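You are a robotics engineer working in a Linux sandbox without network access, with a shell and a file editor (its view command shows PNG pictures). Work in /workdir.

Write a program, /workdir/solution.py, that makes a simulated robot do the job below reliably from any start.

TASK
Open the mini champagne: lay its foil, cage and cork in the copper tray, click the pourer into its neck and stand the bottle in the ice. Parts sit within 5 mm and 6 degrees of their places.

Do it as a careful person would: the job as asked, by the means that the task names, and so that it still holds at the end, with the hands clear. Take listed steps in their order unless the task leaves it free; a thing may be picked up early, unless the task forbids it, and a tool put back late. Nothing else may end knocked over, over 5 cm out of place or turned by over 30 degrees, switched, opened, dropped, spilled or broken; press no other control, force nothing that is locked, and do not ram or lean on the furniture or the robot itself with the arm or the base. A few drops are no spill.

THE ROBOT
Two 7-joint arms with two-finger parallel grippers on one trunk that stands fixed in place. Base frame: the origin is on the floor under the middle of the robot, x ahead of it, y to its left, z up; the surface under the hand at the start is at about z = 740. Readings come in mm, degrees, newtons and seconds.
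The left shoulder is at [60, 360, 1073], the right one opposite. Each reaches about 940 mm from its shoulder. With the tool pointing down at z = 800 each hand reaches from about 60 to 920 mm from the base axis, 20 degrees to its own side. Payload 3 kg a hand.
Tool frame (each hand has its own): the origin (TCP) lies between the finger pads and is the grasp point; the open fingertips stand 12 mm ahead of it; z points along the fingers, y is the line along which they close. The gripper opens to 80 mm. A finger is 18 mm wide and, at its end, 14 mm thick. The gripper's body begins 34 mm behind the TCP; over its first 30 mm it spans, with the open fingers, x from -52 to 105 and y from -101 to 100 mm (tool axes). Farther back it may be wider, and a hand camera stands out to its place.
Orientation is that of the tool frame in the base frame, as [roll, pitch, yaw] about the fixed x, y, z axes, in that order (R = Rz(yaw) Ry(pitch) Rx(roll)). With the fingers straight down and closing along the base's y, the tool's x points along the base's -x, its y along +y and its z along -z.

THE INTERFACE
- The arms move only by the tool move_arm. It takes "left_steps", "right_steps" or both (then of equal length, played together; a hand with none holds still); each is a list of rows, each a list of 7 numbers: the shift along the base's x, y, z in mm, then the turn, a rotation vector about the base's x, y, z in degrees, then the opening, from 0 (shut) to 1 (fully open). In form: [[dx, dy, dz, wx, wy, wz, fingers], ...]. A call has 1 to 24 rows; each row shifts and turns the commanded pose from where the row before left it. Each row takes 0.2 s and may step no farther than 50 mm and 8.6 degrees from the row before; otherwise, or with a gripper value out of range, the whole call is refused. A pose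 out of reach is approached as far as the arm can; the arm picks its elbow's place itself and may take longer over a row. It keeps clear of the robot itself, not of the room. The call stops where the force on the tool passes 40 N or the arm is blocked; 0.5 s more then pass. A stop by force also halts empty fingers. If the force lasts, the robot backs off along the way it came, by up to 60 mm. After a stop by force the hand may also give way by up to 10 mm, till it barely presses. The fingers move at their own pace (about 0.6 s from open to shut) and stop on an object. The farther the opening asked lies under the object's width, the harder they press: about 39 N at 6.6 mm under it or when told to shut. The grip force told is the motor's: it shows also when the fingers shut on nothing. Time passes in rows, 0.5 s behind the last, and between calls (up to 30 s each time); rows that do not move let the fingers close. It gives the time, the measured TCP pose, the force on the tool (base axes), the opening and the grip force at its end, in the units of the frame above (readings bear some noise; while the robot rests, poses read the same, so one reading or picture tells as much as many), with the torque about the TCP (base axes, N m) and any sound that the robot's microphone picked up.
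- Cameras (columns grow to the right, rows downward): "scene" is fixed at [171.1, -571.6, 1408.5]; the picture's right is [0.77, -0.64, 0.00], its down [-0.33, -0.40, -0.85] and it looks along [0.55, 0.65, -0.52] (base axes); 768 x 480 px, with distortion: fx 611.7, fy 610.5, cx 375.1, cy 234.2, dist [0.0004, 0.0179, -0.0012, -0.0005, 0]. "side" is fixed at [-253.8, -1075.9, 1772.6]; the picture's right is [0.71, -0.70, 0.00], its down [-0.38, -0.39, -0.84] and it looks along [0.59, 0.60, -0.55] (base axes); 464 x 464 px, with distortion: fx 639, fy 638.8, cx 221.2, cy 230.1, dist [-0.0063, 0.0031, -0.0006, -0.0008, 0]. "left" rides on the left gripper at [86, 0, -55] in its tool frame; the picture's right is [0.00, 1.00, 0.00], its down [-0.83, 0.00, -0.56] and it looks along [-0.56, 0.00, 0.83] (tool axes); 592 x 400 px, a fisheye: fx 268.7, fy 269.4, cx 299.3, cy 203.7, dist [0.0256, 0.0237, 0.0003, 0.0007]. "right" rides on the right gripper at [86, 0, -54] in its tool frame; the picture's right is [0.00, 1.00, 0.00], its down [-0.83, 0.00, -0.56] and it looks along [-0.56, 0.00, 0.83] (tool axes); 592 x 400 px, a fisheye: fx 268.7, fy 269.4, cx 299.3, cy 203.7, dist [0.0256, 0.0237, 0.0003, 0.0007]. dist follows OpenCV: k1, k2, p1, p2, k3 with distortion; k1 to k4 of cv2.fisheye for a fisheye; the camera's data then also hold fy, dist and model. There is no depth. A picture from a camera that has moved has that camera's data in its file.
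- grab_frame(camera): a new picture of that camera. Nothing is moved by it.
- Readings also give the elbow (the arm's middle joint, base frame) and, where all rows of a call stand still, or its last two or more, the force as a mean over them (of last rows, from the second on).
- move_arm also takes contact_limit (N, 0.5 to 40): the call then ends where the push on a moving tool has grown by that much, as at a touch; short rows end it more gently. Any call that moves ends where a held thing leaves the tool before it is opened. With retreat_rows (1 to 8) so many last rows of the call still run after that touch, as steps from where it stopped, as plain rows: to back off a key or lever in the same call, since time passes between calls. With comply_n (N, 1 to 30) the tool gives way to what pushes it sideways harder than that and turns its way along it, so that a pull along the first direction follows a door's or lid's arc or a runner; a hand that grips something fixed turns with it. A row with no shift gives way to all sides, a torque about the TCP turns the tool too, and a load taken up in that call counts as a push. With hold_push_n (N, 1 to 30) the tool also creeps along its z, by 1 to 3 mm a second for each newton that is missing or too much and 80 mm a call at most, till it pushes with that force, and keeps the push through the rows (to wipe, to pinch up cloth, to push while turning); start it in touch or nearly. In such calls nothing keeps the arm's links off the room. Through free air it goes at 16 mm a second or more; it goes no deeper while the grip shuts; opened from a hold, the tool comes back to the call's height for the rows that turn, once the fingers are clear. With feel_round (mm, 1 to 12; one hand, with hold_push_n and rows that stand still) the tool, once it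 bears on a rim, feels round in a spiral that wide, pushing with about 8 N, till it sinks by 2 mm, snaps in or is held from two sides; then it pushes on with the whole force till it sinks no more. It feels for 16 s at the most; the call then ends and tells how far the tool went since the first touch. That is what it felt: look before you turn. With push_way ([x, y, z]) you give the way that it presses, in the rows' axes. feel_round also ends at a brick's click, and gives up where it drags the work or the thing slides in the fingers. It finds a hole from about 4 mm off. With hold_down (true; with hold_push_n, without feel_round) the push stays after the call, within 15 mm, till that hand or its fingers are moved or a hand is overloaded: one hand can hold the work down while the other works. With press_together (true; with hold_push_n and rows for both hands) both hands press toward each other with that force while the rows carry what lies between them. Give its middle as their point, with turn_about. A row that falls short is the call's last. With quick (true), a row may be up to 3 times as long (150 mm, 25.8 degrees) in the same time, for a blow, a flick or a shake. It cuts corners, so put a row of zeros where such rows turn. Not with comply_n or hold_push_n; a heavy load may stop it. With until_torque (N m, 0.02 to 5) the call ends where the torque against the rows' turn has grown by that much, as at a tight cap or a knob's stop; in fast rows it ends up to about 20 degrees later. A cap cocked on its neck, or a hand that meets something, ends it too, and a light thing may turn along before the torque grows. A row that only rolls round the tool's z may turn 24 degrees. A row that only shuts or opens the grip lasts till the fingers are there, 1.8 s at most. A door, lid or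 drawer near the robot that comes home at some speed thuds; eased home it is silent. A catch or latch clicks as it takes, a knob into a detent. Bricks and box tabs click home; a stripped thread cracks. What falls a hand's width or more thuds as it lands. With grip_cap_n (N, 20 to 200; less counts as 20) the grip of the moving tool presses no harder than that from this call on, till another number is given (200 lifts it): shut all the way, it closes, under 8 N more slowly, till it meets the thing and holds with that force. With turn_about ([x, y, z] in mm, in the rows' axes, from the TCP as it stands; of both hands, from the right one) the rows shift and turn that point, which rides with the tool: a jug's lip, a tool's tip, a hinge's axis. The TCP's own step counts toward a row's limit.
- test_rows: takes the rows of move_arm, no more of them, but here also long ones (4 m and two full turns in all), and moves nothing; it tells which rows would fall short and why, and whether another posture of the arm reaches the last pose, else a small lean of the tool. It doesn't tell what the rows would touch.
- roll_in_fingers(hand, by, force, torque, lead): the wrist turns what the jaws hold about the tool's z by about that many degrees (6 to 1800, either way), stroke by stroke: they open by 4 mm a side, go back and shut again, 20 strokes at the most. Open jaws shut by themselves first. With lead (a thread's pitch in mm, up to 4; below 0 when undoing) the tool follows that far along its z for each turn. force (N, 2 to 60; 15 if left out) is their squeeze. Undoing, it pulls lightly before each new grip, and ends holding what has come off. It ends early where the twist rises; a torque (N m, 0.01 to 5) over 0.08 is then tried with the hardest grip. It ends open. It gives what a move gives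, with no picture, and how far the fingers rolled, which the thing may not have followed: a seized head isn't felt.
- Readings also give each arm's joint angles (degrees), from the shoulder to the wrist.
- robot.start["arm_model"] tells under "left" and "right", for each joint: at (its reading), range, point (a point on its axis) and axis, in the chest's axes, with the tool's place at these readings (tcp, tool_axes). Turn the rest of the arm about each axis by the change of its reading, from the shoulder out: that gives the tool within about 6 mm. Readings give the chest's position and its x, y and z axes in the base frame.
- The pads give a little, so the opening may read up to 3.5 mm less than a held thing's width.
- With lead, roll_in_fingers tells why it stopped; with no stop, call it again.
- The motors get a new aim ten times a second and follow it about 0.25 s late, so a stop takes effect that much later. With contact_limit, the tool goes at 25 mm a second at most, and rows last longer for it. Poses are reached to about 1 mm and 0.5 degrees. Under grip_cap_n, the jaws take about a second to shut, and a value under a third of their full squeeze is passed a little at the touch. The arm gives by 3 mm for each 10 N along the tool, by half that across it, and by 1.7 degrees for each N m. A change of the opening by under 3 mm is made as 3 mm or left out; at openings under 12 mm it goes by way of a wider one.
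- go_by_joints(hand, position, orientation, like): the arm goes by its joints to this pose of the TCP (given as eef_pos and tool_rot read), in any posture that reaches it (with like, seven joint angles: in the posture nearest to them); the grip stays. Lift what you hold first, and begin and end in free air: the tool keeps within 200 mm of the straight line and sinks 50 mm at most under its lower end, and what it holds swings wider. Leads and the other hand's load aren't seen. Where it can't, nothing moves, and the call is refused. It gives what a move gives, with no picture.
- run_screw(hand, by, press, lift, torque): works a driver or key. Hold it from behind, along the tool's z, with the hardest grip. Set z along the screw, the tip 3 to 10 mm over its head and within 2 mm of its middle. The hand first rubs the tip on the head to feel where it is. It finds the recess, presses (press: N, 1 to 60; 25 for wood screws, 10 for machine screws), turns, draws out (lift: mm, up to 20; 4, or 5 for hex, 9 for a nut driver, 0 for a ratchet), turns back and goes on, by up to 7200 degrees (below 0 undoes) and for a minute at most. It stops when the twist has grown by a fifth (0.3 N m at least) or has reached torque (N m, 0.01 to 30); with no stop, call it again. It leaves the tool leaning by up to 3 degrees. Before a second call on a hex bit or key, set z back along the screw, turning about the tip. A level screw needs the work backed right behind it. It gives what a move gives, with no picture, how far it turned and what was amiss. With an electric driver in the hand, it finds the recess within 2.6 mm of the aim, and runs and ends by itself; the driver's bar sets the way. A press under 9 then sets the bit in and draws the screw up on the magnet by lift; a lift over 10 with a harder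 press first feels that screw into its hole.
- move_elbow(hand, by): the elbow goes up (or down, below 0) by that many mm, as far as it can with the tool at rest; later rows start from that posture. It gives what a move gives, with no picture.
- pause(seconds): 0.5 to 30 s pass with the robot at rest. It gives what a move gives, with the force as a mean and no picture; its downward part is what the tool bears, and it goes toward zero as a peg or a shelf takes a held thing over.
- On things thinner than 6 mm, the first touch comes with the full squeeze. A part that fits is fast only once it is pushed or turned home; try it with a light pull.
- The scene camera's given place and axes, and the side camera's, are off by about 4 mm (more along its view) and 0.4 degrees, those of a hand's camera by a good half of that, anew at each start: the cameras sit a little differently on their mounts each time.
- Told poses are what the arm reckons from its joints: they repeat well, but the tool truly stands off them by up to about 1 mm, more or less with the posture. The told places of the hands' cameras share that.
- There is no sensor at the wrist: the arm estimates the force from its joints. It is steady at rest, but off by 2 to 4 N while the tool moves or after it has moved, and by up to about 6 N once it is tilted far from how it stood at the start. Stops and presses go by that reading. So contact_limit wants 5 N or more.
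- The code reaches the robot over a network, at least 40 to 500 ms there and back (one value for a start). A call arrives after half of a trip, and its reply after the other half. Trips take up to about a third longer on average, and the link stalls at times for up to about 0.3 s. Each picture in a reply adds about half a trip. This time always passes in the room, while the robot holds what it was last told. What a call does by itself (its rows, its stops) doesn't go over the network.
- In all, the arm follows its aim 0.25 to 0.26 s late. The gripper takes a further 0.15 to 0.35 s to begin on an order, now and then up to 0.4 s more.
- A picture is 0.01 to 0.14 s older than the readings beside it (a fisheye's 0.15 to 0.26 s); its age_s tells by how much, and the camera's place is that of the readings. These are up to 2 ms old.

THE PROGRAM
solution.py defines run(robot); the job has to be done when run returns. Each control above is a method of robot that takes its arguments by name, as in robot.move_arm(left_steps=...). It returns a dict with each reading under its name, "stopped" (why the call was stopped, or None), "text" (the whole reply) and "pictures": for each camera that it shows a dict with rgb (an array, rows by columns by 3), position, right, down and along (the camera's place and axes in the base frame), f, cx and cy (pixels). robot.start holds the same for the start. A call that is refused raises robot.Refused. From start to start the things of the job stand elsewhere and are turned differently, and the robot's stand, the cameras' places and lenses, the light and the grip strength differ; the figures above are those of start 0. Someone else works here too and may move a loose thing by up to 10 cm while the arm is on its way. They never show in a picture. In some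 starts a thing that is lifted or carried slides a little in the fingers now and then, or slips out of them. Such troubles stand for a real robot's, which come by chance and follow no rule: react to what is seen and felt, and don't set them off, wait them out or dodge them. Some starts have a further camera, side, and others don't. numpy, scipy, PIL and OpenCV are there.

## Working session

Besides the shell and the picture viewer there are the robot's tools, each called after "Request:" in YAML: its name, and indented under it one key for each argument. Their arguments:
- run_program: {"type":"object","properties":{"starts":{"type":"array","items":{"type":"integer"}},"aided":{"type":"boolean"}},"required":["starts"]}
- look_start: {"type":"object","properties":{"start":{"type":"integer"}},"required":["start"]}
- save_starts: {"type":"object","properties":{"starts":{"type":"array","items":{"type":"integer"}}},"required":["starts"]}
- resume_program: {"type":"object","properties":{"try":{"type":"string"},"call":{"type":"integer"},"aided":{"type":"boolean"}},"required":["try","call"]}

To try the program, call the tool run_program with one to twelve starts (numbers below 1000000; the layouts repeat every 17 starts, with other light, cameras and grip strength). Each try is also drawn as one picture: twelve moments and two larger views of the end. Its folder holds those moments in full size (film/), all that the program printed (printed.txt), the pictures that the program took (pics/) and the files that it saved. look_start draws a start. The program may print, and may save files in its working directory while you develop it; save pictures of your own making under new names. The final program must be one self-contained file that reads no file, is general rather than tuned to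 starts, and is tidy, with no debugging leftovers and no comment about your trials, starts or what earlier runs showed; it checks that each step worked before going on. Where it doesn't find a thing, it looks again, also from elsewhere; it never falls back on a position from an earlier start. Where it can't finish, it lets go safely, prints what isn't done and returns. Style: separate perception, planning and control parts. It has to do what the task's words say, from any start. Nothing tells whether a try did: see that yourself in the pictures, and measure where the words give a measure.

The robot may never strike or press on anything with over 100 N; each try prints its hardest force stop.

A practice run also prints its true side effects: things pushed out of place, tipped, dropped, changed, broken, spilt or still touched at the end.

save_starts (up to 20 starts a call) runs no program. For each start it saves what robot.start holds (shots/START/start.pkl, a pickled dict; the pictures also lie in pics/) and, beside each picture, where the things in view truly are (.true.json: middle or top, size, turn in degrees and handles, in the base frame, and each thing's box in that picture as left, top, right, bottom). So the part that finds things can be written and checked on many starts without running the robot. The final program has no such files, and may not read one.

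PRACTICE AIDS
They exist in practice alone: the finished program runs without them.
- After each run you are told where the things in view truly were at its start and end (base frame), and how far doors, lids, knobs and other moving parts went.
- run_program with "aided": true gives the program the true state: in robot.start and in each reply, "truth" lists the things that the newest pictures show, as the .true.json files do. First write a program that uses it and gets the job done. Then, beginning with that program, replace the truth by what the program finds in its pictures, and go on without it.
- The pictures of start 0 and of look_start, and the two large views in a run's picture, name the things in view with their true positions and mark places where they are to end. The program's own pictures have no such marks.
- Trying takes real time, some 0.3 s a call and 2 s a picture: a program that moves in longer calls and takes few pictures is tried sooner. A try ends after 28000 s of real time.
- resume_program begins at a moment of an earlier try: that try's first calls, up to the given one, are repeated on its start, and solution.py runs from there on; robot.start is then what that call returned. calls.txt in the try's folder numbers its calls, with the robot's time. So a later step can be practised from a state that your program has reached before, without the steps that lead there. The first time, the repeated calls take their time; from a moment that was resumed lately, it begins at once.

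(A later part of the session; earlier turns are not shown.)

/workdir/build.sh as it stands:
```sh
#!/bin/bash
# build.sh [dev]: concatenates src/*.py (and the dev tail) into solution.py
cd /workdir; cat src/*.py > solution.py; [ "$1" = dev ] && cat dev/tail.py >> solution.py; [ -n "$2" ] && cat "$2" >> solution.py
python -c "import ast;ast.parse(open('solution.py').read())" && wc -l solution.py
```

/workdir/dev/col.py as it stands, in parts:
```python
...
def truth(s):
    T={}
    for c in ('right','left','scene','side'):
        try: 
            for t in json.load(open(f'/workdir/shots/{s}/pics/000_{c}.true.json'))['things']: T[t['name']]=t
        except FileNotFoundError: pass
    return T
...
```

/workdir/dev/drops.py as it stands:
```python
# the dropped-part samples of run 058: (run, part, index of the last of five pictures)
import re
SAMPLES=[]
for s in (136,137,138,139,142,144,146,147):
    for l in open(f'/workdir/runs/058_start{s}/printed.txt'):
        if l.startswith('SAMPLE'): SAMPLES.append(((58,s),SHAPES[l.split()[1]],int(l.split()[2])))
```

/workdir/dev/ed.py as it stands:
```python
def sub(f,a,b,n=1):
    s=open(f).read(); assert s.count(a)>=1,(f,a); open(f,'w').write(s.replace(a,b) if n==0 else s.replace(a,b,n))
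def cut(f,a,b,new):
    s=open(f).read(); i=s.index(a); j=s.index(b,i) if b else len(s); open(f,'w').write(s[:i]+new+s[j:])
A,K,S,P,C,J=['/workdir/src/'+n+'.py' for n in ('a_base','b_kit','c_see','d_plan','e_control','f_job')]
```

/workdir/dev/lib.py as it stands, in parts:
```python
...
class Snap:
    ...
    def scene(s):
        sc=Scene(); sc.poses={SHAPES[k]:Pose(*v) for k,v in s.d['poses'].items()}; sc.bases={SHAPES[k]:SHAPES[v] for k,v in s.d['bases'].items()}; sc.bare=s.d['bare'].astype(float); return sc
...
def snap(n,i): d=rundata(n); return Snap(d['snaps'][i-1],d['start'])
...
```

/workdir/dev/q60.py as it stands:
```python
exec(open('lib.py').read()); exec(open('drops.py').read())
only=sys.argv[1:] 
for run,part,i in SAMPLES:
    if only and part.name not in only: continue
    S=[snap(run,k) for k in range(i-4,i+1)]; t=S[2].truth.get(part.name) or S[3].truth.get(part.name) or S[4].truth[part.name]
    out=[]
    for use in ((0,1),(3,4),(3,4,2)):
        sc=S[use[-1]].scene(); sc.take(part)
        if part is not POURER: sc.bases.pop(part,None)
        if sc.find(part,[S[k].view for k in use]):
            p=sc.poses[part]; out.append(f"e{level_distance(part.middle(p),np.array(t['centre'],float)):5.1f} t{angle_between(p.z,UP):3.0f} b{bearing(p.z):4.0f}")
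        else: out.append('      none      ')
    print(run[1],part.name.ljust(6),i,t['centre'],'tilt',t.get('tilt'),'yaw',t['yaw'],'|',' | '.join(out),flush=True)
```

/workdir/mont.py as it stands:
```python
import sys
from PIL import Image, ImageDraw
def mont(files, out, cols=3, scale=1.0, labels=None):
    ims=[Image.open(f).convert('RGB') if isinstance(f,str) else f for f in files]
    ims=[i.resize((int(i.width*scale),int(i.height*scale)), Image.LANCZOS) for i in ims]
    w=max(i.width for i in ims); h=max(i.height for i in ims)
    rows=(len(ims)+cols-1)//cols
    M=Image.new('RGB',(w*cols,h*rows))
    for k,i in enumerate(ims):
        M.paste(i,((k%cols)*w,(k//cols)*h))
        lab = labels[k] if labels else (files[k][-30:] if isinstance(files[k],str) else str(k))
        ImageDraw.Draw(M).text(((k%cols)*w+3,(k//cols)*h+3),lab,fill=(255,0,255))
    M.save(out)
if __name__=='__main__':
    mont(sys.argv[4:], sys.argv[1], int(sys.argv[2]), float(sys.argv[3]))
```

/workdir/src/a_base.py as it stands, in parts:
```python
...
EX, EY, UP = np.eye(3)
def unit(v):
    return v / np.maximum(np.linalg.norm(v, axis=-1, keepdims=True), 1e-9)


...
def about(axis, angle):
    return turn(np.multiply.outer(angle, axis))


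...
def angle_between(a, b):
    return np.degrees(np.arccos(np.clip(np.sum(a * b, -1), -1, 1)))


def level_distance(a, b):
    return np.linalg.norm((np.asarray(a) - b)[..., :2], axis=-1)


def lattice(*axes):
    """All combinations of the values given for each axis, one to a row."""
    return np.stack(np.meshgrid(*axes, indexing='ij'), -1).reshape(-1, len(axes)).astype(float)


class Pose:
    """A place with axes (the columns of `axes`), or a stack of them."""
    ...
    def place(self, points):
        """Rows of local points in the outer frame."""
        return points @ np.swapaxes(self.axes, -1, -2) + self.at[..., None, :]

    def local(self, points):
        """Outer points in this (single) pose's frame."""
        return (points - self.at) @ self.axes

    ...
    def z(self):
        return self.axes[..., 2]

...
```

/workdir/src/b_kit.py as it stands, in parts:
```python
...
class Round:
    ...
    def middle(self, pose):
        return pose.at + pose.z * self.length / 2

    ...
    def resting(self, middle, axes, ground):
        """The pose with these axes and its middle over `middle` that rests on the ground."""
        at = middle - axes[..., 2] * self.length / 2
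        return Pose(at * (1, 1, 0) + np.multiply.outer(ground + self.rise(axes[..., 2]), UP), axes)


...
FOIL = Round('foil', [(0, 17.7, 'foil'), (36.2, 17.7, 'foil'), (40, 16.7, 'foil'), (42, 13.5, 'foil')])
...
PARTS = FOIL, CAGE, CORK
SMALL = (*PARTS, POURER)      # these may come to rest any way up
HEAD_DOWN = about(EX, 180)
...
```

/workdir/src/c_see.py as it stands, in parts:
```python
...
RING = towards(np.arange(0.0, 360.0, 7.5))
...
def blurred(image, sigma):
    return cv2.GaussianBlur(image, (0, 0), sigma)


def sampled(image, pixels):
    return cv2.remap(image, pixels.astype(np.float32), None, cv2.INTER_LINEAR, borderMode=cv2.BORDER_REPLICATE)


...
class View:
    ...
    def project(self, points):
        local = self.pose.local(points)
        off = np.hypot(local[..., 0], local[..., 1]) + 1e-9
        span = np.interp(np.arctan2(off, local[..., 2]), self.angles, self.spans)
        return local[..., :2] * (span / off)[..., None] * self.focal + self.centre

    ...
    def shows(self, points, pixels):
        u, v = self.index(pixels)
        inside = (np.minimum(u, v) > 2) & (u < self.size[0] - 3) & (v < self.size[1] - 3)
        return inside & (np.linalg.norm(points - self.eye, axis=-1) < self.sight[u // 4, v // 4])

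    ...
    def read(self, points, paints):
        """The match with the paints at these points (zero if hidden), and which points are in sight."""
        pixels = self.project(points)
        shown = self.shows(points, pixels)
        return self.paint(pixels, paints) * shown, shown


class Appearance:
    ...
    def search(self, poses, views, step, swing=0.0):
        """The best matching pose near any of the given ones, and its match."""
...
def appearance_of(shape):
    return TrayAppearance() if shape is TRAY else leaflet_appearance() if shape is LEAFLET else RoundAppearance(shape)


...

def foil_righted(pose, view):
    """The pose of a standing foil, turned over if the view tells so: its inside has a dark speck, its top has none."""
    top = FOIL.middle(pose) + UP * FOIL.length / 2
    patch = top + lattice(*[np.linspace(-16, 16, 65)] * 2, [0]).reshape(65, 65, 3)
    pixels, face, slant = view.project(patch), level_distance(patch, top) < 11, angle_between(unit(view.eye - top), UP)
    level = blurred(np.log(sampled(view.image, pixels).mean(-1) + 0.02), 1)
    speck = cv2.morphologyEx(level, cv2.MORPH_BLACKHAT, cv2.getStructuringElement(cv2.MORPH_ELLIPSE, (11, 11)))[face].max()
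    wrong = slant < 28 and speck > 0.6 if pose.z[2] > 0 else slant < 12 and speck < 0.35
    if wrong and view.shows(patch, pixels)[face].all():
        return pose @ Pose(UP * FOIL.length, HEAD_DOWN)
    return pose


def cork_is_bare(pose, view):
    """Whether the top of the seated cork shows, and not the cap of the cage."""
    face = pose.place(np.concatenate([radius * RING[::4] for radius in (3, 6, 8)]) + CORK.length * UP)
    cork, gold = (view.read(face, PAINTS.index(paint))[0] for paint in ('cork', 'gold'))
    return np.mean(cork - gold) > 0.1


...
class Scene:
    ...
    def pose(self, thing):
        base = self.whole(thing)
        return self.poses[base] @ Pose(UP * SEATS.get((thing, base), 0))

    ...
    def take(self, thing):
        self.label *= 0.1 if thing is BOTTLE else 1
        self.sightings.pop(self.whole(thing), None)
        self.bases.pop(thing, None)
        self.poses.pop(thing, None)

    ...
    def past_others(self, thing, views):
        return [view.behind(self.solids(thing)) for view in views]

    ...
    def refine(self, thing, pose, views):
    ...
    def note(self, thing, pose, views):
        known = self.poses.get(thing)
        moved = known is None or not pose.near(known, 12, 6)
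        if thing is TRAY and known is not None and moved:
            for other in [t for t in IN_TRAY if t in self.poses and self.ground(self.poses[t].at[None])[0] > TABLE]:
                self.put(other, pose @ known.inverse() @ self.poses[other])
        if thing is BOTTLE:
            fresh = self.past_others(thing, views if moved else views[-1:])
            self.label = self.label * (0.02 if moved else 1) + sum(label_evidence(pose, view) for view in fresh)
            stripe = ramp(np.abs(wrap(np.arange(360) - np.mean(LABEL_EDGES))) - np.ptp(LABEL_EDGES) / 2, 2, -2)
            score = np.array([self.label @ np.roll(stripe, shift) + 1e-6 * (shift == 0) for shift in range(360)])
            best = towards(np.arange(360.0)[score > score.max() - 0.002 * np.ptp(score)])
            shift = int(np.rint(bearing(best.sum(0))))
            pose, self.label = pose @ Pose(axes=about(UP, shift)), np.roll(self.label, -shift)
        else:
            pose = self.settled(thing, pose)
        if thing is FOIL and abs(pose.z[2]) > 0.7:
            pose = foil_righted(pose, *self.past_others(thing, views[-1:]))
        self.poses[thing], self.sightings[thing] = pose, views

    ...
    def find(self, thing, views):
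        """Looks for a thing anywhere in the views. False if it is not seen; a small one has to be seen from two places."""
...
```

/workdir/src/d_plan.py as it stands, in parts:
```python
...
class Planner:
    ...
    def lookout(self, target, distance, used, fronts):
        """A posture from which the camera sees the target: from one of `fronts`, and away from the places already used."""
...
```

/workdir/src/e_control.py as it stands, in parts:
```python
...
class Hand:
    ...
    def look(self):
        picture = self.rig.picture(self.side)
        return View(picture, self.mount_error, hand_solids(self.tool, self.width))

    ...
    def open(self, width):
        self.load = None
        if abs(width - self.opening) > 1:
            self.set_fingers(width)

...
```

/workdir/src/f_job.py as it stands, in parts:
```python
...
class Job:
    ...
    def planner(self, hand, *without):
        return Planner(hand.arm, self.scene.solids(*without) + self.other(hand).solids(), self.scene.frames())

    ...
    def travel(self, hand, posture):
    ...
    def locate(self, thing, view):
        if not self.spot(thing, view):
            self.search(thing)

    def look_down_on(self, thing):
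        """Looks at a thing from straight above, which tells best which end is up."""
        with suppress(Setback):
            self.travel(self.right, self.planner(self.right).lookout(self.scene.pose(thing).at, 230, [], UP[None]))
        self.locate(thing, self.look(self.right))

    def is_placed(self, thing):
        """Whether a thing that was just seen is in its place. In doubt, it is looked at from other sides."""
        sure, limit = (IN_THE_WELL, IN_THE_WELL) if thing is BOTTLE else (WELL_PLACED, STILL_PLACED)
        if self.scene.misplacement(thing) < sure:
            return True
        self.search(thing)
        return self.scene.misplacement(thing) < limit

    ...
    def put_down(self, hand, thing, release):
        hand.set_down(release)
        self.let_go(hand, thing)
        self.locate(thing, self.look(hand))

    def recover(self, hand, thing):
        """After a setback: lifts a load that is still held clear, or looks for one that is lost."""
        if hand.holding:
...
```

View /tmp/m.png

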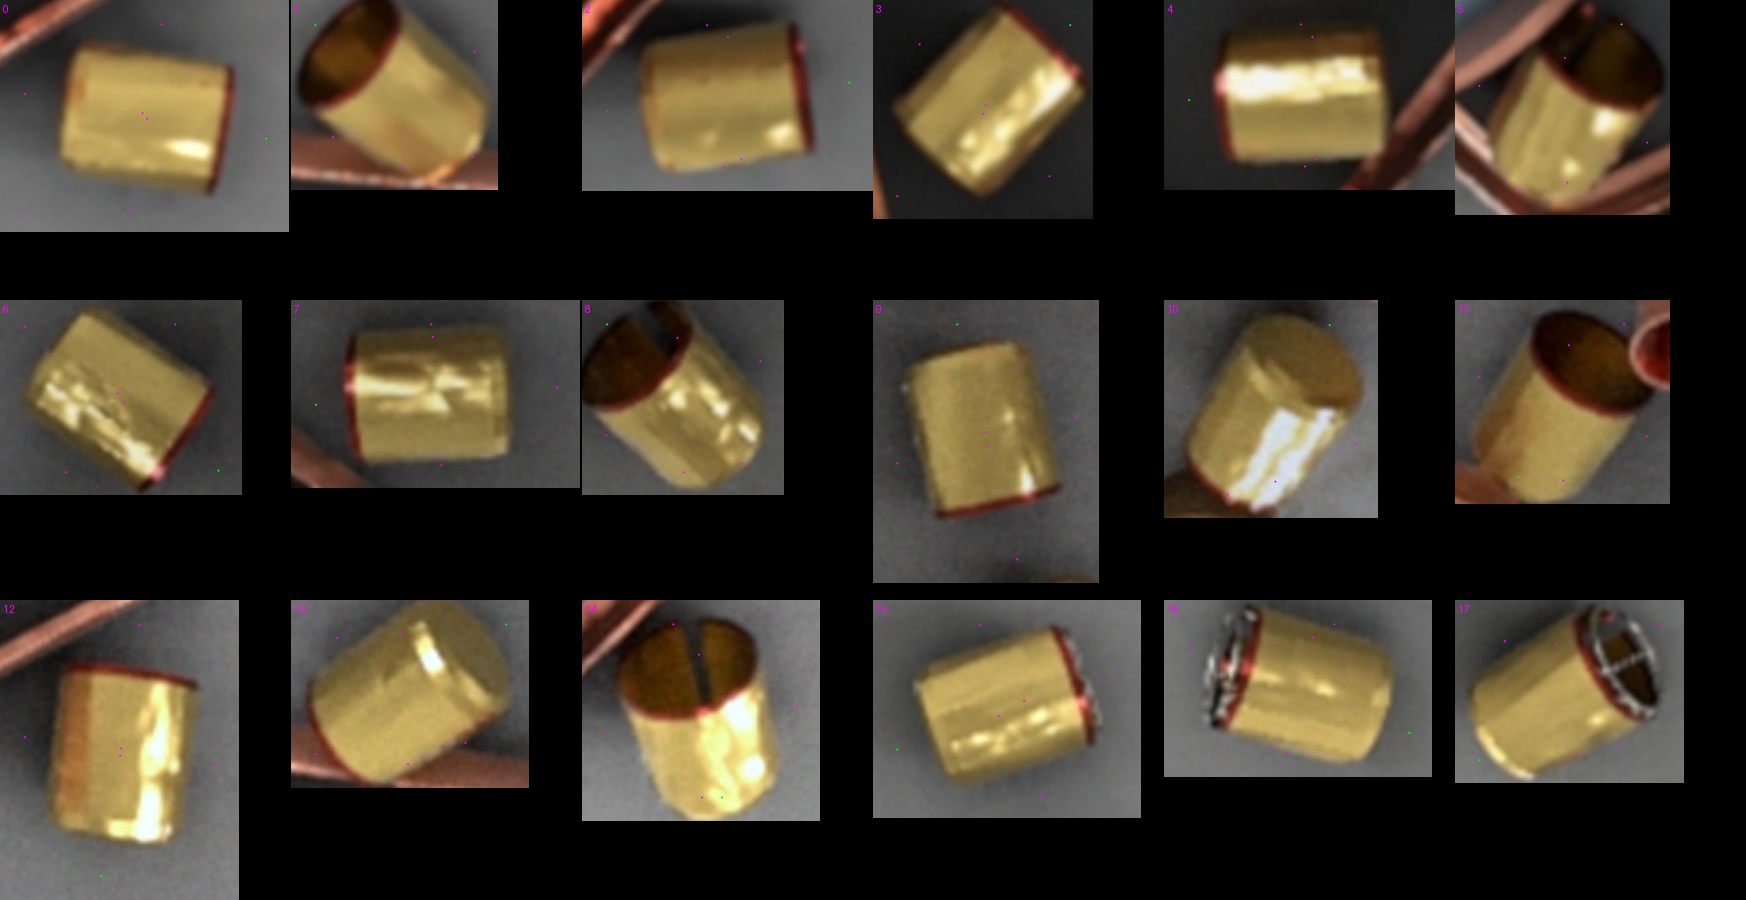

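```bash
cd /workdir/dev; export OMP_NUM_THREADS=1 OPENBLAS_NUM_THREADS=1
cat > q65.py <<'E'
exec(open('lib.py').read()); exec(open('drops.py').read())
TB={137:70,139:125,142:123,144:3,146:162,147:100}
def band(pose,view):
    facing=RING[angle_between(RING,unit(pose.local(view.eye)*(1,1,0)))<50]
    heights=np.arange(-8,FOIL.length+8,0.5)
    points=pose.place((FOIL.radius*facing+heights[:,None,None]*UP).reshape(-1,3)).reshape(len(heights),-1,3)
    red,green,_=cv2.split(sampled(view.image,view.project(points))+0.05)
    redness=np.median(np.log(red/green),1)
    ridge=redness[7:-7]-np.maximum(redness[:-14],redness[14:])
    return ridge[:18].max().round(2),ridge[-18:].max().round(2), redness[10:24].max().round(2), redness[-24:-10].max().round(2)
for run,part,i in SAMPLES:
    if part is not FOIL: continue
    S=[snap(run,k) for k in range(i-4,i+1)]; t=S[2].truth.get(part.name) or S[3].truth.get(part.name); c=np.array(t['centre'],float)
    if t['tilt']!=90: continue
    sc=S[4].scene(); sc.take(part); app=appearance_of(part); views=[s.view for s in S]
    p=part.resting(c,about(UP,TB[run[1]])@about(EY,90),c[2]-17.7)
    print(run,[tuple(map(float,band(sc.refine(part,p,[v])[0],v))) for v in views])
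E
python q65.py
```

```text
(58, 137) [(0.28999999165534973, 0.07999999821186066, 0.4399999976158142, 0.25), (0.3700000047683716, 0.009999999776482582, 0.6899999976158142, 0.30000001192092896), (0.3499999940395355, 0.03999999910593033, 0.5, 0.20999999344348907), (0.25, 0.09000000357627869, 0.7200000286102295, 0.3400000035762787), (0.5899999737739563, 0.07999999821186066, 0.7400000095367432, 0.25999999046325684)]
(58, 139) [(0.5, 0.10999999940395355, 0.6499999761581421, 0.25), (0.3100000023841858, 0.11999999731779099, 0.7599999904632568, 0.47999998927116394), (0.5, 0.07000000029802322, 0.6499999761581421, 0.20999999344348907), (0.4099999964237213, 0.09000000357627869, 0.5699999928474426, 0.23000000417232513), (0.23999999463558197, 0.1599999964237213, 0.699999988079071, 0.5600000023841858)]
(58, 142) [(0.4699999988079071, 0.0, 0.6299999952316284, 0.14000000059604645), (0.5799999833106995, -0.0, 0.8199999928474426, 0.10999999940395355), (0.5199999809265137, 0.0, 0.6600000262260437, 0.12999999523162842), (0.5400000214576721, -0.0, 0.6800000071525574, 0.14000000059604645), (0.23999999463558197, -0.0, 0.75, 0.10999999940395355)]
(58, 144) [(0.3100000023841858, 0.019999999552965164, 0.7900000214576721, 0.1599999964237213), (0.41999998688697815, 0.05000000074505806, 0.550000011920929, 0.20000000298023224), (0.47999998927116394, 0.019999999552965164, 0.6299999952316284, 0.18000000715255737), (0.23000000417232513, 0.009999999776482582, 0.5299999713897705, 0.2199999988079071), (0.25999999046325684, 0.07000000029802322, 0.7799999713897705, 0.46000000834465027)]
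(58, 146) [(0.3400000035762787, 0.019999999552965164, 0.49000000953674316, 0.15000000596046448), (0.4399999976158142, -0.0, 0.5899999737739563, 0.12999999523162842), (0.5199999809265137, 0.03999999910593033, 0.6800000071525574, 0.10999999940395355), (0.30000001192092896, 0.009999999776482582, 0.5799999833106995, 0.15000000596046448), (0.20999999344348907, -0.009999999776482582, 0.6299999952316284, 0.07000000029802322)]
(58, 147) [(0.44999998807907104, -0.0, 0.6000000238418579, 0.11999999731779099), (0.3100000023841858, 0.07999999821186066, 0.44999998807907104, 0.2199999988079071), (0.4699999988079071, 0.0, 0.6100000143051147, 0.12999999523162842), (0.5, -0.0, 0.6499999761581421, 0.11999999731779099), (0.5, -0.0, 0.6399999856948853, 0.10000000149011612)]
```

```bash
cd /workdir/dev; export OMP_NUM_THREADS=1 OPENBLAS_NUM_THREADS=1
cat > /tmp/e.py <<'E'
from ed import *
cut(S,"def foil_righted(pose, view):","def cork_is_bare(",'''def standing_foil_is_reversed(pose, view):
    """Whether the view tells that the other end is up: the foil's inside has a dark speck, its top has none."""
    top = FOIL.middle(pose) + UP * FOIL.length / 2
    patch = top + lattice(*[np.linspace(-16, 16, 65)] * 2, [0]).reshape(65, 65, 3)
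    pixels, face, slant = view.project(patch), level_distance(patch, top) < 11, angle_between(unit(view.eye - top), UP)
    level = blurred(np.log(sampled(view.image, pixels).mean(-1) + 0.02), 1)
    speck = cv2.morphologyEx(level, cv2.MORPH_BLACKHAT, cv2.getStructuringElement(cv2.MORPH_ELLIPSE, (11, 11)))[face].max()
    wrong = slant < 28 and speck > 0.6 if pose.z[2] > 0 else slant < 12 and speck < 0.35
    return wrong and view.shows(patch, pixels)[face].all()


def lying_foil_is_reversed(pose, view):
    """Whether the red band of the foil's open end shows at the other end."""
    facing = RING[angle_between(RING, unit(pose.local(view.eye) * (1, 1, 0))) < 50]
    heights = np.add.outer((0, FOIL.length), np.arange(-3.5, 4, 0.5)).reshape(-1, 1, 1)
    red, green, _ = cv2.split(sampled(view.image, view.project(pose.place(FOIL.radius * facing + heights * UP))) + 0.05)
    foot, top = np.median(red / green, axis=1).reshape(2, -1).max(1)
    return top > 1.1 * foot


''')
sub(S,"""        if thing is FOIL and abs(pose.z[2]) > 0.7:
            pose = foil_righted(pose, *self.past_others(thing, views[-1:]))
""","""        is_reversed = standing_foil_is_reversed if abs(pose.z[2]) > 0.7 else lying_foil_is_reversed
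        if thing is FOIL and is_reversed(pose, *self.past_others(thing, views[-1:])):
            pose = pose @ Pose(UP * FOIL.length, HEAD_DOWN)
""")
cut(J,"    def look_down_on(self, thing):","    def is_placed(",'''    def hunt(self, thing):
        """Looks for a small thing that has fallen. It may lie any way up, which shows best from straight above."""
        self.search(thing)
        with suppress(NoWay, Setback):
            self.travel(self.right, self.planner(self.right).lookout(self.scene.pose(thing).at, 230, [], UP[None]))
        self.scene.find(thing, self.scene.sightings[thing] + [self.look(self.right)])

''')
sub(J,"""                self.locate(thing, self.look(hand))
                if thing in PARTS:
                    self.look_down_on(thing)
""","""                if thing in SMALL:
                    self.hunt(thing)
                else:
                    self.locate(thing, self.look(hand))
""")
E
PYTHONPATH=. python /tmp/e.py; grep -n "def standing_foil" -B3 ../src/c_see.py | head; grep -n "def cork_is_bare" -B3 -A2 ../src/c_see.py; python q60.py foil; cat y42.py
```

```text
428-    return twists[np.argmax(gaussian_filter1d(matches, 1) - 0.2 * np.abs(twists))]
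429-
430-
431:def standing_foil_is_reversed(pose, view):
448-    return top > 1.1 * foot
449-
450-
451:def cork_is_bare(pose, view):
452-    """Whether the top of the seated cork shows, and not the cap of the cage."""
453-    face = pose.place(np.concatenate([radius * RING[::4] for radius in (3, 6, 8)]) + CORK.length * UP)
136 foil   12 [736.0, -366.0, 761.0] tilt 0 yaw 158.0 | e  1.8 t  0 b-166 | e  2.0 t  0 b  55 | e  2.1 t  0 b-132
137 foil   14 [723.0, -209.0, 758.0] tilt 90 yaw 161.0 | e  1.4 t  0 b-175 | e  2.2 t 90 b  69 | e  1.9 t 90 b  70
138 foil   13 [662.0, -293.0, 761.0] tilt 0 yaw 43.0 | e  2.0 t  0 b 120 | e  1.7 t  0 b  11 | e  2.0 t  0 b-173
139 foil   12 [671.0, -34.0, 762.0] tilt 90 yaw -145.0 | e  1.4 t 90 b 125 | e  2.2 t 90 b 123 | e  1.0 t 90 b 125
142 foil   12 [695.0, -22.0, 758.0] tilt 90 yaw -146.0 | e  1.8 t 90 b 124 | e  0.5 t 90 b 123 | e  1.1 t 90 b 123
144 foil   12 [652.0, -27.0, 758.0] tilt 90 yaw -87.0 | e  2.5 t 90 b   2 |       none       | e  1.6 t 90 b   5
146 foil   12 [633.0, -333.0, 758.0] tilt 90 yaw 72.0 | e  1.9 t 90 b 162 | e  2.5 t 90 b 161 | e  2.2 t 90 b 161
147 foil   12 [744.0, -323.0, 757.0] tilt 90 yaw 8.0 | e  2.2 t 90 b  96 | e  3.0 t 90 b 100 | e  2.4 t 90 b 100

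# practice only: lets the chosen things fall once while they are carried
_rng = np.random.default_rng()
_victims = set()
_move = Hand.move
def _m(self, path):
    if self.load and self.load.shape in _victims and len(path) > 5 and self.holding:
        _victims.discard(self.load.shape)
        k = int(_rng.uniform(0.25, 0.95) * len(path))
        _move(self, path[:k]); self.set_fingers(self.width + 8); self.set_fingers(0); _log('    FORCED DROP', self.load.shape.name, _desc(self.tool))
        raise Setback('it was dropped')
    return _move(self, path)
Hand.move = _m
_run4 = run
def run(robot):
    _victims.update([(FOIL, CORK), (CAGE, POURER), (CAGE, CORK), (FOIL, POURER)][int(robot.start['right_eef_pos'][0] * 10) % 4]); print([v.name for v in _victims])
    _run4(robot)
```

```bash
cd /workdir; ./build.sh dev dev/y42.py
```

```text
2464 solution.py
```

Request:
run_program:
  starts: [147,112,136,138,144,142]
  aided: true

```text
start 147: the program ran to its end; ended at 433 s after 215 calls; force stops 0; side effects: none; picture: runs/060_start147/film.png
truly, at the start (base frame, mm): chiller tray middle [766.0, -71.0, 788.0], turned -95.0 degrees; mini champagne bottle middle [669.0, 194.0, 835.0], turned -52.0 degrees; gold foil middle [669.0, 194.0, 932.0], turned -52.0 degrees; copper pourer middle [585.0, -40.0, 777.0], turned -90.0 degrees
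truly, at the end (base frame, mm): chiller tray middle [766.0, -71.0, 788.0], turned -95.0 degrees; mini champagne bottle middle [581.0, 129.0, 835.0], turned -48.0 degrees; gold foil middle [794.0, -115.0, 765.0], turned -86.0 degrees; wire cage middle [783.0, -167.0, 761.0], turned -96.0 degrees; small cork middle [725.0, -133.0, 761.0], turned 126.0 degrees; copper pourer middle [550.0, 78.0, 754.0], turned -147.0 degrees
['pourer', 'foil']
Trying again, since it was dropped.
Trying again, since it was dropped.
Stopped, since there is no way to take the pourer. Not done: click the pourer into the neck; put right what has been moved in the tray; stand the bottle in the ice; see that the pourer still holds; see that the parts are in place; move the hands clear.
calls 214 pictures 30 cpu 75s time 433s
rss 394
SCORE foil 3.6/z765/t0 cage 0.9/z761/t0 cork 0.6/z761/t180 bottle 239.0/z835/t0 yaws -1 47 pourer z754

start 112: the program ran to its end; ended at 1202 s after 578 calls; force stops 0; side effects: none; picture: runs/060_start112/film.png
truly, at the start (base frame, mm): chiller tray middle [733.0, -139.0, 788.0], turned -72.0 degrees; mini champagne bottle middle [714.0, 91.0, 835.0], turned 119.0 degrees; gold foil middle [714.0, 91.0, 932.0], turned 119.0 degrees; copper pourer middle [585.0, -40.0, 777.0], turned -90.0 degrees
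truly, at the end (base frame, mm): chiller tray middle [733.0, -139.0, 788.0], turned -72.0 degrees; mini champagne bottle middle [685.0, -425.0, 835.0], turned -77.0 degrees; gold foil middle [717.0, -83.0, 777.0], turned 99.0 degrees; wire cage middle [786.0, -221.0, 761.0], turned -74.0 degrees; small cork middle [719.0, -212.0, 761.0], turned 13.0 degrees; copper pourer middle [685.0, -425.0, 946.0], turned 82.0 degrees; flute foot middle [797.0, -633.0, 756.0], turned -90.0 degrees; flute foot middle [840.0, -557.0, 756.0], turned -90.0 degrees; flute foot middle [888.0, -630.0, 756.0], turned -90.0 degrees
['foil', 'cork']
Trying again, since it was dropped.
Trying again, since the foil is not where it was seen before.
Trying again, since the foil is not where it was seen before.
Trying again, since the foil is not where it was seen before.
Trying again, since the foil is not where it was seen before.
Trying again, since the foil is not where it was seen before.
Trying again, since the foil is not where it was seen before.
Trying again, since the foil is not where it was seen before.
Trying again, since the foil is not where it was seen before.
Trying again, since the fingers met something on their way to the foil.
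Trying again, since it was dropped.
Trying again, since the bottle met something on its way down.
Trying again, since the bottle met something on its way down.
Trying again, since the bottle met something on its way down.
Trying again, since the bottle met something on its way down.
Trying again, since the bottle met something on its way down.
Trying again, since the bottle met something on its way down.
Trying again, since the bottle met something on its way down.
Trying again, since the bottle met something on its way down.
Trying again, since the bottle met something on its way down.
Stopped, since the bottle does not get to its place. Not done: stand the bottle in the ice; see that the pourer still holds; see that the parts are in place; move the hands clear.
calls 577 pictures 112 cpu 275s time 1202s
rss 488
SCORE foil 103.6/z777/t0 cage 0.6/z761/t0 cork 0.9/z761/t180 bottle 339.7/z835/t0 yaws -2 -5 pourer z946

start 136: the program ran to its end; ended at 949 s after 425 calls; force stops 0; side effects: none; picture: runs/060_start136/film.png
truly, at the start (base frame, mm): chiller tray middle [744.0, -154.0, 788.0], turned -72.0 degrees; mini champagne bottle middle [650.0, 150.0, 835.0], turned 150.0 degrees; gold foil middle [650.0, 150.0, 932.0], turned 150.0 degrees; copper pourer middle [585.0, -40.0, 777.0], turned -90.0 degrees
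truly, at the end (base frame, mm): chiller tray middle [744.0, -154.0, 788.0], turned -72.0 degrees; mini champagne bottle middle [587.0, 124.0, 835.0], turned 150.0 degrees; gold foil middle [791.0, -181.0, 765.0], turned 118.0 degrees; wire cage middle [737.0, -107.0, 773.0], turned -140.0 degrees; small cork middle [587.0, 124.0, 931.0], turned 150.0 degrees; copper pourer middle [585.0, -40.0, 777.0], turned -90.0 degrees; bottle leaflet middle [1001.0, -85.0, 873.0], turned -90.0 degrees
['cage', 'pourer']
Trying again, since it was dropped.
Trying again, since the cage is not where it was seen before.
Trying again, since the cage is not where it was seen before.
Trying again, since the cage is not where it was seen before.
Trying again, since the cage is not where it was seen before.
Trying again, since the cage is not where it was seen before.
Trying again, since the cage is not where it was seen before.
Trying again, since the cage is not where it was seen before.
Trying again, since the cage is not where it was seen before.
Trying again, since the cage is not where it was seen before.
Stopped, since the cage does not get to its place. Not done: lay the cage in the tray; lay the cork in the tray; click the pourer into the neck; put right what has been moved in the tray; stand the bottle in the ice; see that the pourer still holds; see that the parts are in place; move the hands clear.
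calls 424 pictures 95 cpu 154s time 949s
rss 433
SCORE foil 1.4/z765/t0 cage 142.9/z773/t180 cork 379.0/z931/t0 bottle 265.6/z835/t0 yaws -68 -138 pourer z777

start 138: the program ran to its end; ended at 769 s after 308 calls; force stops 0; side effects: none; picture: runs/060_start138/film.png
truly, at the start (base frame, mm): chiller tray middle [766.0, -83.0, 788.0], turned -51.0 degrees; mini champagne bottle middle [604.0, 144.0, 835.0], turned 37.0 degrees; gold foil middle [604.0, 144.0, 932.0], turned 37.0 degrees; copper pourer middle [585.0, -40.0, 777.0], turned -90.0 degrees
truly, at the end (base frame, mm): chiller tray middle [766.0, -83.0, 788.0], turned -51.0 degrees; mini champagne bottle middle [733.0, -39.0, 851.0], turned -50.0 degrees; gold foil middle [818.0, -90.0, 765.0], turned 0.0 degrees; wire cage middle [865.0, -120.0, 761.0], turned -96.0 degrees; small cork middle [780.0, -155.0, 761.0], turned 34.0 degrees; copper pourer middle [733.0, -39.0, 962.0], turned -148.0 degrees; bottle leaflet middle [1059.0, -43.0, 873.0], turned -92.0 degrees
['cage', 'cork']
Trying again, since it was dropped.
Trying again, since it was dropped.
Stopped, since these are not in their places: cage. Not done: see that the parts are in place; move the hands clear.
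calls 307 pictures 53 cpu 159s time 768s
rss 440
SCORE foil 2.1/z765/t0 cage 28.9/z761/t180 cork 0.6/z761/t180 bottle 2.0/z851/t0 yaws -45 1 pourer z962

start 144: the program ran to its end; ended at 2084 s after 1039 calls; force stops 0; side effects: none; picture: runs/060_start144/film.png
truly, at the start (base frame, mm): chiller tray middle [777.0, -132.0, 788.0], turned -87.0 degrees; mini champagne bottle middle [620.0, 41.0, 835.0], turned 2.0 degrees; gold foil middle [620.0, 41.0, 932.0], turned 2.0 degrees; copper pourer middle [585.0, -40.0, 777.0], turned -90.0 degrees
truly, at the end (base frame, mm): chiller tray middle [777.0, -132.0, 788.0], turned -87.0 degrees; mini champagne bottle middle [608.0, -350.0, 835.0], turned -83.0 degrees; gold foil middle [776.0, -80.0, 774.0], turned 9.0 degrees; wire cage middle [807.0, -226.0, 761.0], turned -88.0 degrees; small cork middle [745.0, -198.0, 761.0], turned -108.0 degrees; copper pourer middle [608.0, -350.0, 946.0], turned -123.0 degrees; flute foot middle [846.0, -559.0, 756.0], turned -91.0 degrees; flute foot middle [816.0, -643.0, 756.0], turned -92.0 degrees
['pourer', 'foil']
Trying again, since it was dropped.
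Trying again, since the foil is not where it was seen before.
Trying again, since the foil is not where it was seen before.
Trying again, since the fingers met something on their way to the foil.
Trying again, since the fingers met something on their way to the foil.
Trying again, since the fingers met something on their way to the foil.
Trying again, since the foil is not between the fingers.
Trying again, since the foil is not where it was seen before.
Trying again, since the foil is not between the fingers.
Trying again, since it was dropped.
Trying again, since the foil is not where it was seen before.
Trying again, since the foil is not between the fingers.
Trying again, since the foil is not between the fingers.
Trying again, since the foil is not between the fingers.
Trying again, since the foil is not between the fingers.
Trying again, since the foil is not where it was seen before.
Trying again, since the foil is not where it was seen before.
Trying again, since the foil is not where it was seen before.
Trying again, since the foil is not between the fingers.
Trying again, since the foil is not where it was seen before.
Trying again, since the foil is not where it was seen before.
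Trying again, since the foil is not where it was seen before.
Trying again, since the bottle met something on its way down.
Trying again, since the bottle met something on its way down.
Trying again, since the bottle met something on its way down.
Trying again, since the bottle met something on its way down.
Trying again, since the bottle met something on its way down.
Trying again, since the bottle met something on its way down.
Stopped, since the bottle does not get to its place. Not done: stand the bottle in the ice; see that the pourer still holds; see that the parts are in place; move the hands clear.
calls 1038 pictures 172 cpu 438s time 2084s
rss 518
SCORE foil 97.8/z774/t90 cage 0.4/z761/t0 cork 0.9/z761/t180 bottle 319.5/z835/t0 yaws -1 4 pourer z946

start 142: the program ran to its end; ended at 695 s after 283 calls; force stops 0; side effects: none; picture: runs/060_start142/film.png
truly, at the start (base frame, mm): chiller tray middle [784.0, -140.0, 788.0], turned -111.0 degrees; mini champagne bottle middle [729.0, 165.0, 835.0], turned -103.0 degrees; gold foil middle [729.0, 165.0, 932.0], turned -103.0 degrees; copper pourer middle [635.0, -90.0, 777.0], turned -90.0 degrees
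truly, at the end (base frame, mm): chiller tray middle [784.0, -140.0, 788.0], turned -111.0 degrees; mini champagne bottle middle [802.0, -90.0, 851.0], turned -106.0 degrees; gold foil middle [800.0, -190.0, 765.0], turned -110.0 degrees; wire cage middle [773.0, -239.0, 761.0], turned -111.0 degrees; small cork middle [716.0, -65.0, 752.0], turned -135.0 degrees; copper pourer middle [802.0, -90.0, 962.0], turned -72.0 degrees; bottle leaflet middle [1072.0, -130.0, 873.0], turned -76.0 degrees
['foil', 'cork']
Trying again, since it was dropped.
Trying again, since it was dropped.
Stopped, since these are not in their places: cork. Not done: see that the parts are in place; move the hands clear.
calls 282 pictures 49 cpu 190s time 694s
rss 424
SCORE foil 2.3/z765/t0 cage 1.4/z761/t0 cork 123.7/z752/t76 bottle 2.2/z851/t0 yaws 0 5 pourer z962
```

```bash
cd /workdir; cat lg.sh; for s in 147 112 136 138 144 142; do echo "== $s"; grep -n "FORCED DROP" runs/060_start$s/log.txt; done; grep -n -A14 "FORCED DROP pourer" runs/060_start147/log.txt | cut -c1-220
```

```text
#!/bin/bash
# lg.sh RUN [from_line] : condensed log without plain moves
f=$(ls -d /workdir/runs/$1* | head -1)/log.txt
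tail -n +${2:-1} $f | grep -v "picture\|journey \[\|delivery [0-9]" | grep -v "^  #.*\] *$" | grep -v "^  #.*dq[0-9] *$" | sed 's/ z\[[^]]*\]//; s/array//g; s/; the commanded pose.*one//; s/ q\[[^]]*\]//; s/(.\..s)$//; s/the force on the tool changed by as much as was asked/touch/; s/  */ /g' | cut -c1-170
== 147
69:    FORCED DROP foil [ 792.6 -115.5  942.3] h-86 t-15 l0
253:    FORCED DROP pourer [582.4  27.6 990.7] h-42 t-0 l0
== 112
72:    FORCED DROP foil [ 717.2  -81.1 1006.8] h-62 t-15 l-0
358:    FORCED DROP cork [ 598.6 -245.8  910.2] h91 t-22 l-0
== 136
109:    FORCED DROP cage [693.4 -55.7 968.5] h52 t-15 l-0
== 138
99:    FORCED DROP cage [790.2 -83.2 949.6] h159 t-15 l-0
138:    FORCED DROP cork [583.1  24.1 957.2] h62 t18 l0
== 144
67:    FORCED DROP foil [ 771.2 -118.6  954. ] h-81 t-15 l-0
443:    FORCED DROP pourer [585.4 -40.9 959. ] h70 t8 l-0
== 142
66:    FORCED DROP foil [ 781.5 -162.2 1007.7] h-58 t-15 l-0
172:    FORCED DROP cork [ 639.6 -137.7  938.3] h50 t2 l-0
253:    FORCED DROP pourer [582.4  27.6 990.7] h-42 t-0 l0
254-    carry raised Setback('it was dropped') (0.1s)
255-  #194 390s r 1  [582.4  27.6 990.7] h-42 t-0 l0 F[-1.4 -0.7 -0.1] w43.5/0 q[ 49  23 -14 101   7  58  74]  
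256-  #195 391s r 5  [ 582.2   28.  1040.7] h-42 t-0 l0 F[-0.6 -0.8 -1.3] w43.5/0 q[ 49  20 -14  97   6  64  75]  
257-    journey [0, 'J', 3] (0.4s)
258-  #196 396s r J  [486.2  28.4 960. ] h180 t-60 l0 F[ 0.9  1.5 -2.9] w43.5/0 q[  48    9    1  133 -102   42  -44] dq1 
259-  #197 397s r 3  [485.6  27.1 874.5] h-180 t-60 l-0 F[ 0.1  1.8 -4.6] w43.5/0 q[  49   20    2  131 -111   46  -31]  
260-  #199 picture 28 right
261-    find pourer False  (1.2s)
262-    journey [3, 'J', 5] (0.2s)
263-  #200 401s r 3  [485.7  26.2 960. ] h-180 t-60 l-0 F[ 0.5  2.1 -3.7] w43.5/0 q[  48    9    2  134 -103   42  -43]  
264-  #201 406s r J  [ 582.   -68.1 1020.2] h-90 t-60 l-0 F[-1.5 -0.2 -1.7] w43.5/0 q[ 18  10  -2 124  77  58  55] dq0 
265-  #202 408s r 5  [582.9 -68.5 874.4] h-90 t-60 l0 F[-1.9 -0.1  0.2] w43.5/0 q[ 17  27   0 121  87  56  38]  
266-  #204 picture 29 right
267-    find pourer True [568.1  51.5 753.5] y-147.1 z[-0.5  0.8  0. ] ERR [-0.4  2.  -0.5] yaw -0.1 tilt 90.0/90 (0.6s)
```

```bash
cd /workdir; for s in 147 112; do grep -n "pop" runs/060_start$s/log.txt | cut -c1-200 | head -5; done; grep -n "find\|confirm\|approach" runs/060_start136/log.txt | sed -n 18,40p | cut -c1-200
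```

```text
52:  #42 91s r 2  [579.2 130.1 952.5] h-50 t-16 l0 F[0.7 0.4 0.3] w33.0/17 q[30 37 14 85  9 59 86]   heard: pop
141:  #110 210s r 13  [ 581.5  128.8 1000.1] h129 t-0 l-0 F[-1.  -0.3 -0.7] w29.0/39 q[ 46  33  -3  81   2  65 -87]   heard: pop
170:  #133 265s r 12  [577.9 126.6 987. ] h39 t45 l-0 F[-0.8  1.1 -2.3] w24.2/40 q[ 53  24 -11 118  -7  -8  13]   heard: pop
55:  #44 83s r 2  [579.3 121.6 952.8] h-40 t-15 l-0 F[ 0.6 -0.1 -0.3] w33.9/19 q[29 38 14 83  8 63 76]   heard: pop, pop
353:  #272 620s r 12  [576.8 117.9 986.8] h34 t45 l-0 F[-2.8 -0.9 -0.8] w24.2/42 q[ 36  24   1 111 -74   2  76]   heard: pop
126:    find cage False  (0.6s)
130:    find cage False  (0.8s)
134:    find cage False  (0.8s)
139:    find cage False  (0.9s)
144:    find cage False  (0.9s)
149:    find cage False  (0.8s)
154:    find cage False  (0.8s)
160:    find cage False  (0.8s)
170:    confirm bottle False  (0.1s)
171:    find bottle False  (0.5s)
176:    confirm bottle True [590.6 125.2 740. ] y153.9 z[-0. -0.  1.] ERR [2.3 1.  0. ] yaw 3.9 tilt 0.2/0 (0.1s)
184:    confirm bottle False  (0.0s)
185:    find bottle False  (0.2s)
190:    confirm bottle True [590.4 125.1 740. ] y153.9 z[-0. -0.  1.] ERR [2.2 1.  0. ] yaw 3.9 tilt 0.2/0 (0.2s)
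198:    confirm bottle False  (0.0s)
199:    find bottle False  (0.2s)
204:    confirm bottle True [590.5 125.1 740. ] y153.9 z[-0. -0.  1.] ERR [2.2 0.9 0. ] yaw 3.9 tilt 0.2/0 (0.3s)
212:    confirm bottle False  (0.0s)
213:    find bottle False  (0.2s)
218:    confirm bottle True [590.5 125.  740. ] y153.9 z[-0. -0.  1.] ERR [2.2 0.8 0. ] yaw 3.9 tilt 0.2/0 (0.3s)
219:    approach raised Setback('the cage is not where it was seen before') (14.0s)
227:    confirm bottle False  (0.0s)
228:    find bottle False  (0.2s)
```

```bash
cd /workdir; sed -n 52,70p runs/060_start112/log.txt | cut -c1-170; echo ==138; ./lg.sh 060_start138 99 | grep -v "^ #" | head -24; echo ==142;  ./lg.sh 060_start142 172 | grep -v "^ #" | head -14
```

```text
  #41 80s r 1 {'grip_cap_n': 20} [579.2 121.2 943.5] h-40 t-15 l-0 F[-0.9 -1.8 -0.3] w33.9/19 q[29 38 14 83  7 62 76]  
  #42 81s r 2  [579.7 121.4 944. ] h-40 t-15 l-0 F[ 0.4 -1.9 -7. ] w33.9/19 q[29 38 14 83  7 63 76]  
  #43 82s r 2  [579.3 121.6 945.4] h-40 t-15 l-0 F[  2.1  -2.1 -11.8] w33.9/19 q[29 38 14 83  7 63 76]  
  #44 83s r 2  [579.3 121.6 952.8] h-40 t-15 l-0 F[ 0.6 -0.1 -0.3] w33.9/19 q[29 38 14 83  8 63 76]   heard: pop, pop
  #45 84s r 1  [579.2 121.5 952.3] h-40 t-15 l-0 F[ 0.6  0.1 -0.1] w53.8/0 q[29 38 14 83  8 63 76]  
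  #46 86s r 2  [580.1 121.1 943.5] h-40 t-15 l-0 F[ 0.1 -1.  -0.2] w53.8/0 q[29 38 14 83  7 62 76]  
  #47 87s r 1  [579.8 121.4 943.3] h-40 t-15 l-0 F[ 0.5 -0.9 -0.1] w42.9/0 q[29 38 14 83  7 62 76]  
  #48 93s r 1  [579.7 121.5 943.3] h-40 t-15 l-0 F[ 0.5 -1.  -0.3] w35.1/0 q[29 38 14 83  7 62 76]  
  #49 94s r 1  [579.7 121.5 943.3] h-40 t-15 l-0 F[ 0.6 -0.9 -0.3] w42.1/0 q[29 38 14 83  7 62 76]  
  #50 96s r 1  [579.7 121.5 943.4] h-40 t-15 l-0 F[ 0.3 -1.1 -0.1] w34.7/2 q[29 38 14 83  7 62 76]  
  #51 97s r 1  [579.7 121.6 943.4] h-40 t-15 l-0 F[ 0.5 -0.9 -0.2] w41.7/0 q[29 38 14 83  7 62 76]  
  #52 98s r 1  [579.7 121.6 943.4] h-40 t-15 l-0 F[ 0.3 -1.1 -0.1] w34.3/4 q[29 38 14 83  7 62 76]  
  #53 102s r 14  [ 579.3  121.2 1007.4] h-40 t-15 l-0 F[-0.4 -2.  -0.4] w34.3/4 q[29 34 14 80  8 69 78]  
  #54 103s r 2  [ 609.9   94.7 1007.7] h-40 t-16 l-0 F[ 0.  -0.6 -1.8] w34.3/4 q[26 36 13 76  8 72 74]  
  #56 picture 9 right
  #57 105s r 2  [ 579.3  121.8 1007. ] h-40 t-15 l-0 F[ 0.  -1.3  0.4] w34.3/4 q[29 35 14 80  8 69 78]  
    delivery 14 (0.2s)
  #58 108s r 7  [ 717.2  -80.2 1007.4] h-62 t-15 l-0 F[-0.4 -0.6 -0.7] w34.3/3 q[15 35  6 78 12 70 78]  
  #59 109s r 1  [ 717.2  -81.1 1006.8] h-62 t-15 l-0 F[-0.1 -1.1 -0.9] w42.5/0 q[15 35  6 78 12 70 78]   heard: thud
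==138
 FORCED DROP cage [790.2 -83.2 949.6] h159 t-15 l-0
 carry raised Setback('it was dropped') 
 find cage False 
 find cage True [ 882.1 -137.4 759.5] y-129.3 ERR [ 3.6 -6.4 -1.5] yaw -33.3 tilt 90.0/180 
 find cage True [ 881.8 -138.9 759.5] y-131.7 ERR [ 3.7 -7.2 -1.5] yaw -35.7 tilt 90.0/180 
 approach raised NoWay('there is no way to take the cage') 
 confirm bottle True [579.5 127.7 739.2] y42.9 ERR [-0.1 -1.3 -0.8] yaw -0.1 tilt 0.2/0 
 approach cork cost 3.9 pick [577. 125.5 945.2] h33 t45 l0 anchor None (16.7s)
 FORCED DROP cork [583.1 24.1 957.2] h62 t18 l0
 carry raised Setback('it was dropped') 
 find cork False 
 find cork True [580.7 17.7 748.4] y62.1 ERR [ 1.4 -1.7 0.6] yaw -38.9 tilt 76.0/76 
 find cork True [581.1 18. 748.4] y62.2 ERR [ 1.7 -1.4 0.6] yaw -38.8 tilt 76.0/76 
 approach raised NoWay('there is no way to take the cork') (18.3s)
 confirm stand True [585.7 -39.8 740. ] y0.0 ERR [ 0.7 0.2 -37. ] yaw 90.0 tilt 0.0/0 
 approach pourer cost 0.3 pick [585.7 -39.8 781. ] h-40 t0 l0 anchor bottle 
 !! pourer MOVED by [ 1. 0. 46.] now [586. -40. 823.] yaw -90.0 tilt 0
 confirm bottle True [580.4 126.4 740. ] y42.9 ERR [ 0.2 -0.7 -0. ] yaw -0.1 tilt 0.6/0 
 carry [580. 128.4 950. ] h0 t0 l-1 
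 lower 1.0 
 confirm tray True [767.5 -82.6 740. ] y-50.9 ERR [ 1.5 0.4 -48. ] yaw 0.1 tilt 0.0/0 
 confirm foil True [820. -90.2 744. ] y-1.0 ERR [ 2. -0.2 0. ] yaw -1.0 tilt 0.0/0 
 confirm cage True [ 877.8 -128.8 759.5] y-104.3 ERR [-4.1 -4.4 -1.5] yaw -8.3 tilt 90.0/180 
 confirm cork True [580.5 17.7 748.4] y61.6 ERR [ 1.3 -1.8 0.6] yaw -39.4 tilt 76.0/76 
==142
 FORCED DROP cork [ 639.6 -137.7 938.3] h50 t2 l-0
 carry raised Setback('it was dropped') 
 find cork False 
 find cork True [717.2 -47. 748.4] y-93.6 ERR [-0.5 1.6 0.6] yaw 41.4 tilt 76.0/76 
 find cork True [718.4 -46.5 748.4] y-96.1 ERR [0. 2.2 0.6] yaw 38.9 tilt 76.0/76 
 approach raised NoWay('there is no way to take the cork') (19.1s)
 confirm stand True [634.6 -90. 740. ] y-0.0 ERR [ -0.4 -0. -37. ] yaw 90.0 tilt 0.0/0 
 approach pourer cost 0.3 pick [634.6 -90. 781. ] h30 t0 l0 anchor bottle 
 !! pourer MOVED by [ 0. -1. 45.] now [635. -91. 822.] yaw -90.0 tilt 0
 confirm bottle True [629.6 69.4 740. ] y-117.8 ERR [-0.5 -1.3 0. ] yaw -2.8 tilt 0.2/0 
 carry [629.4 70. 950. ] h40 t-0 l-0 
 lower -0.6 
 confirm tray True [ 783.3 -140.5 740. ] y-110.8 ERR [ -0.7 -0.5 -48. ] yaw 0.2 tilt 0.0/0 
 confirm foil True [ 799.7 -189.3 744. ] y19.1 ERR [-0.3 0.7 0. ] yaw 129.1 tilt 0.0/0 
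```

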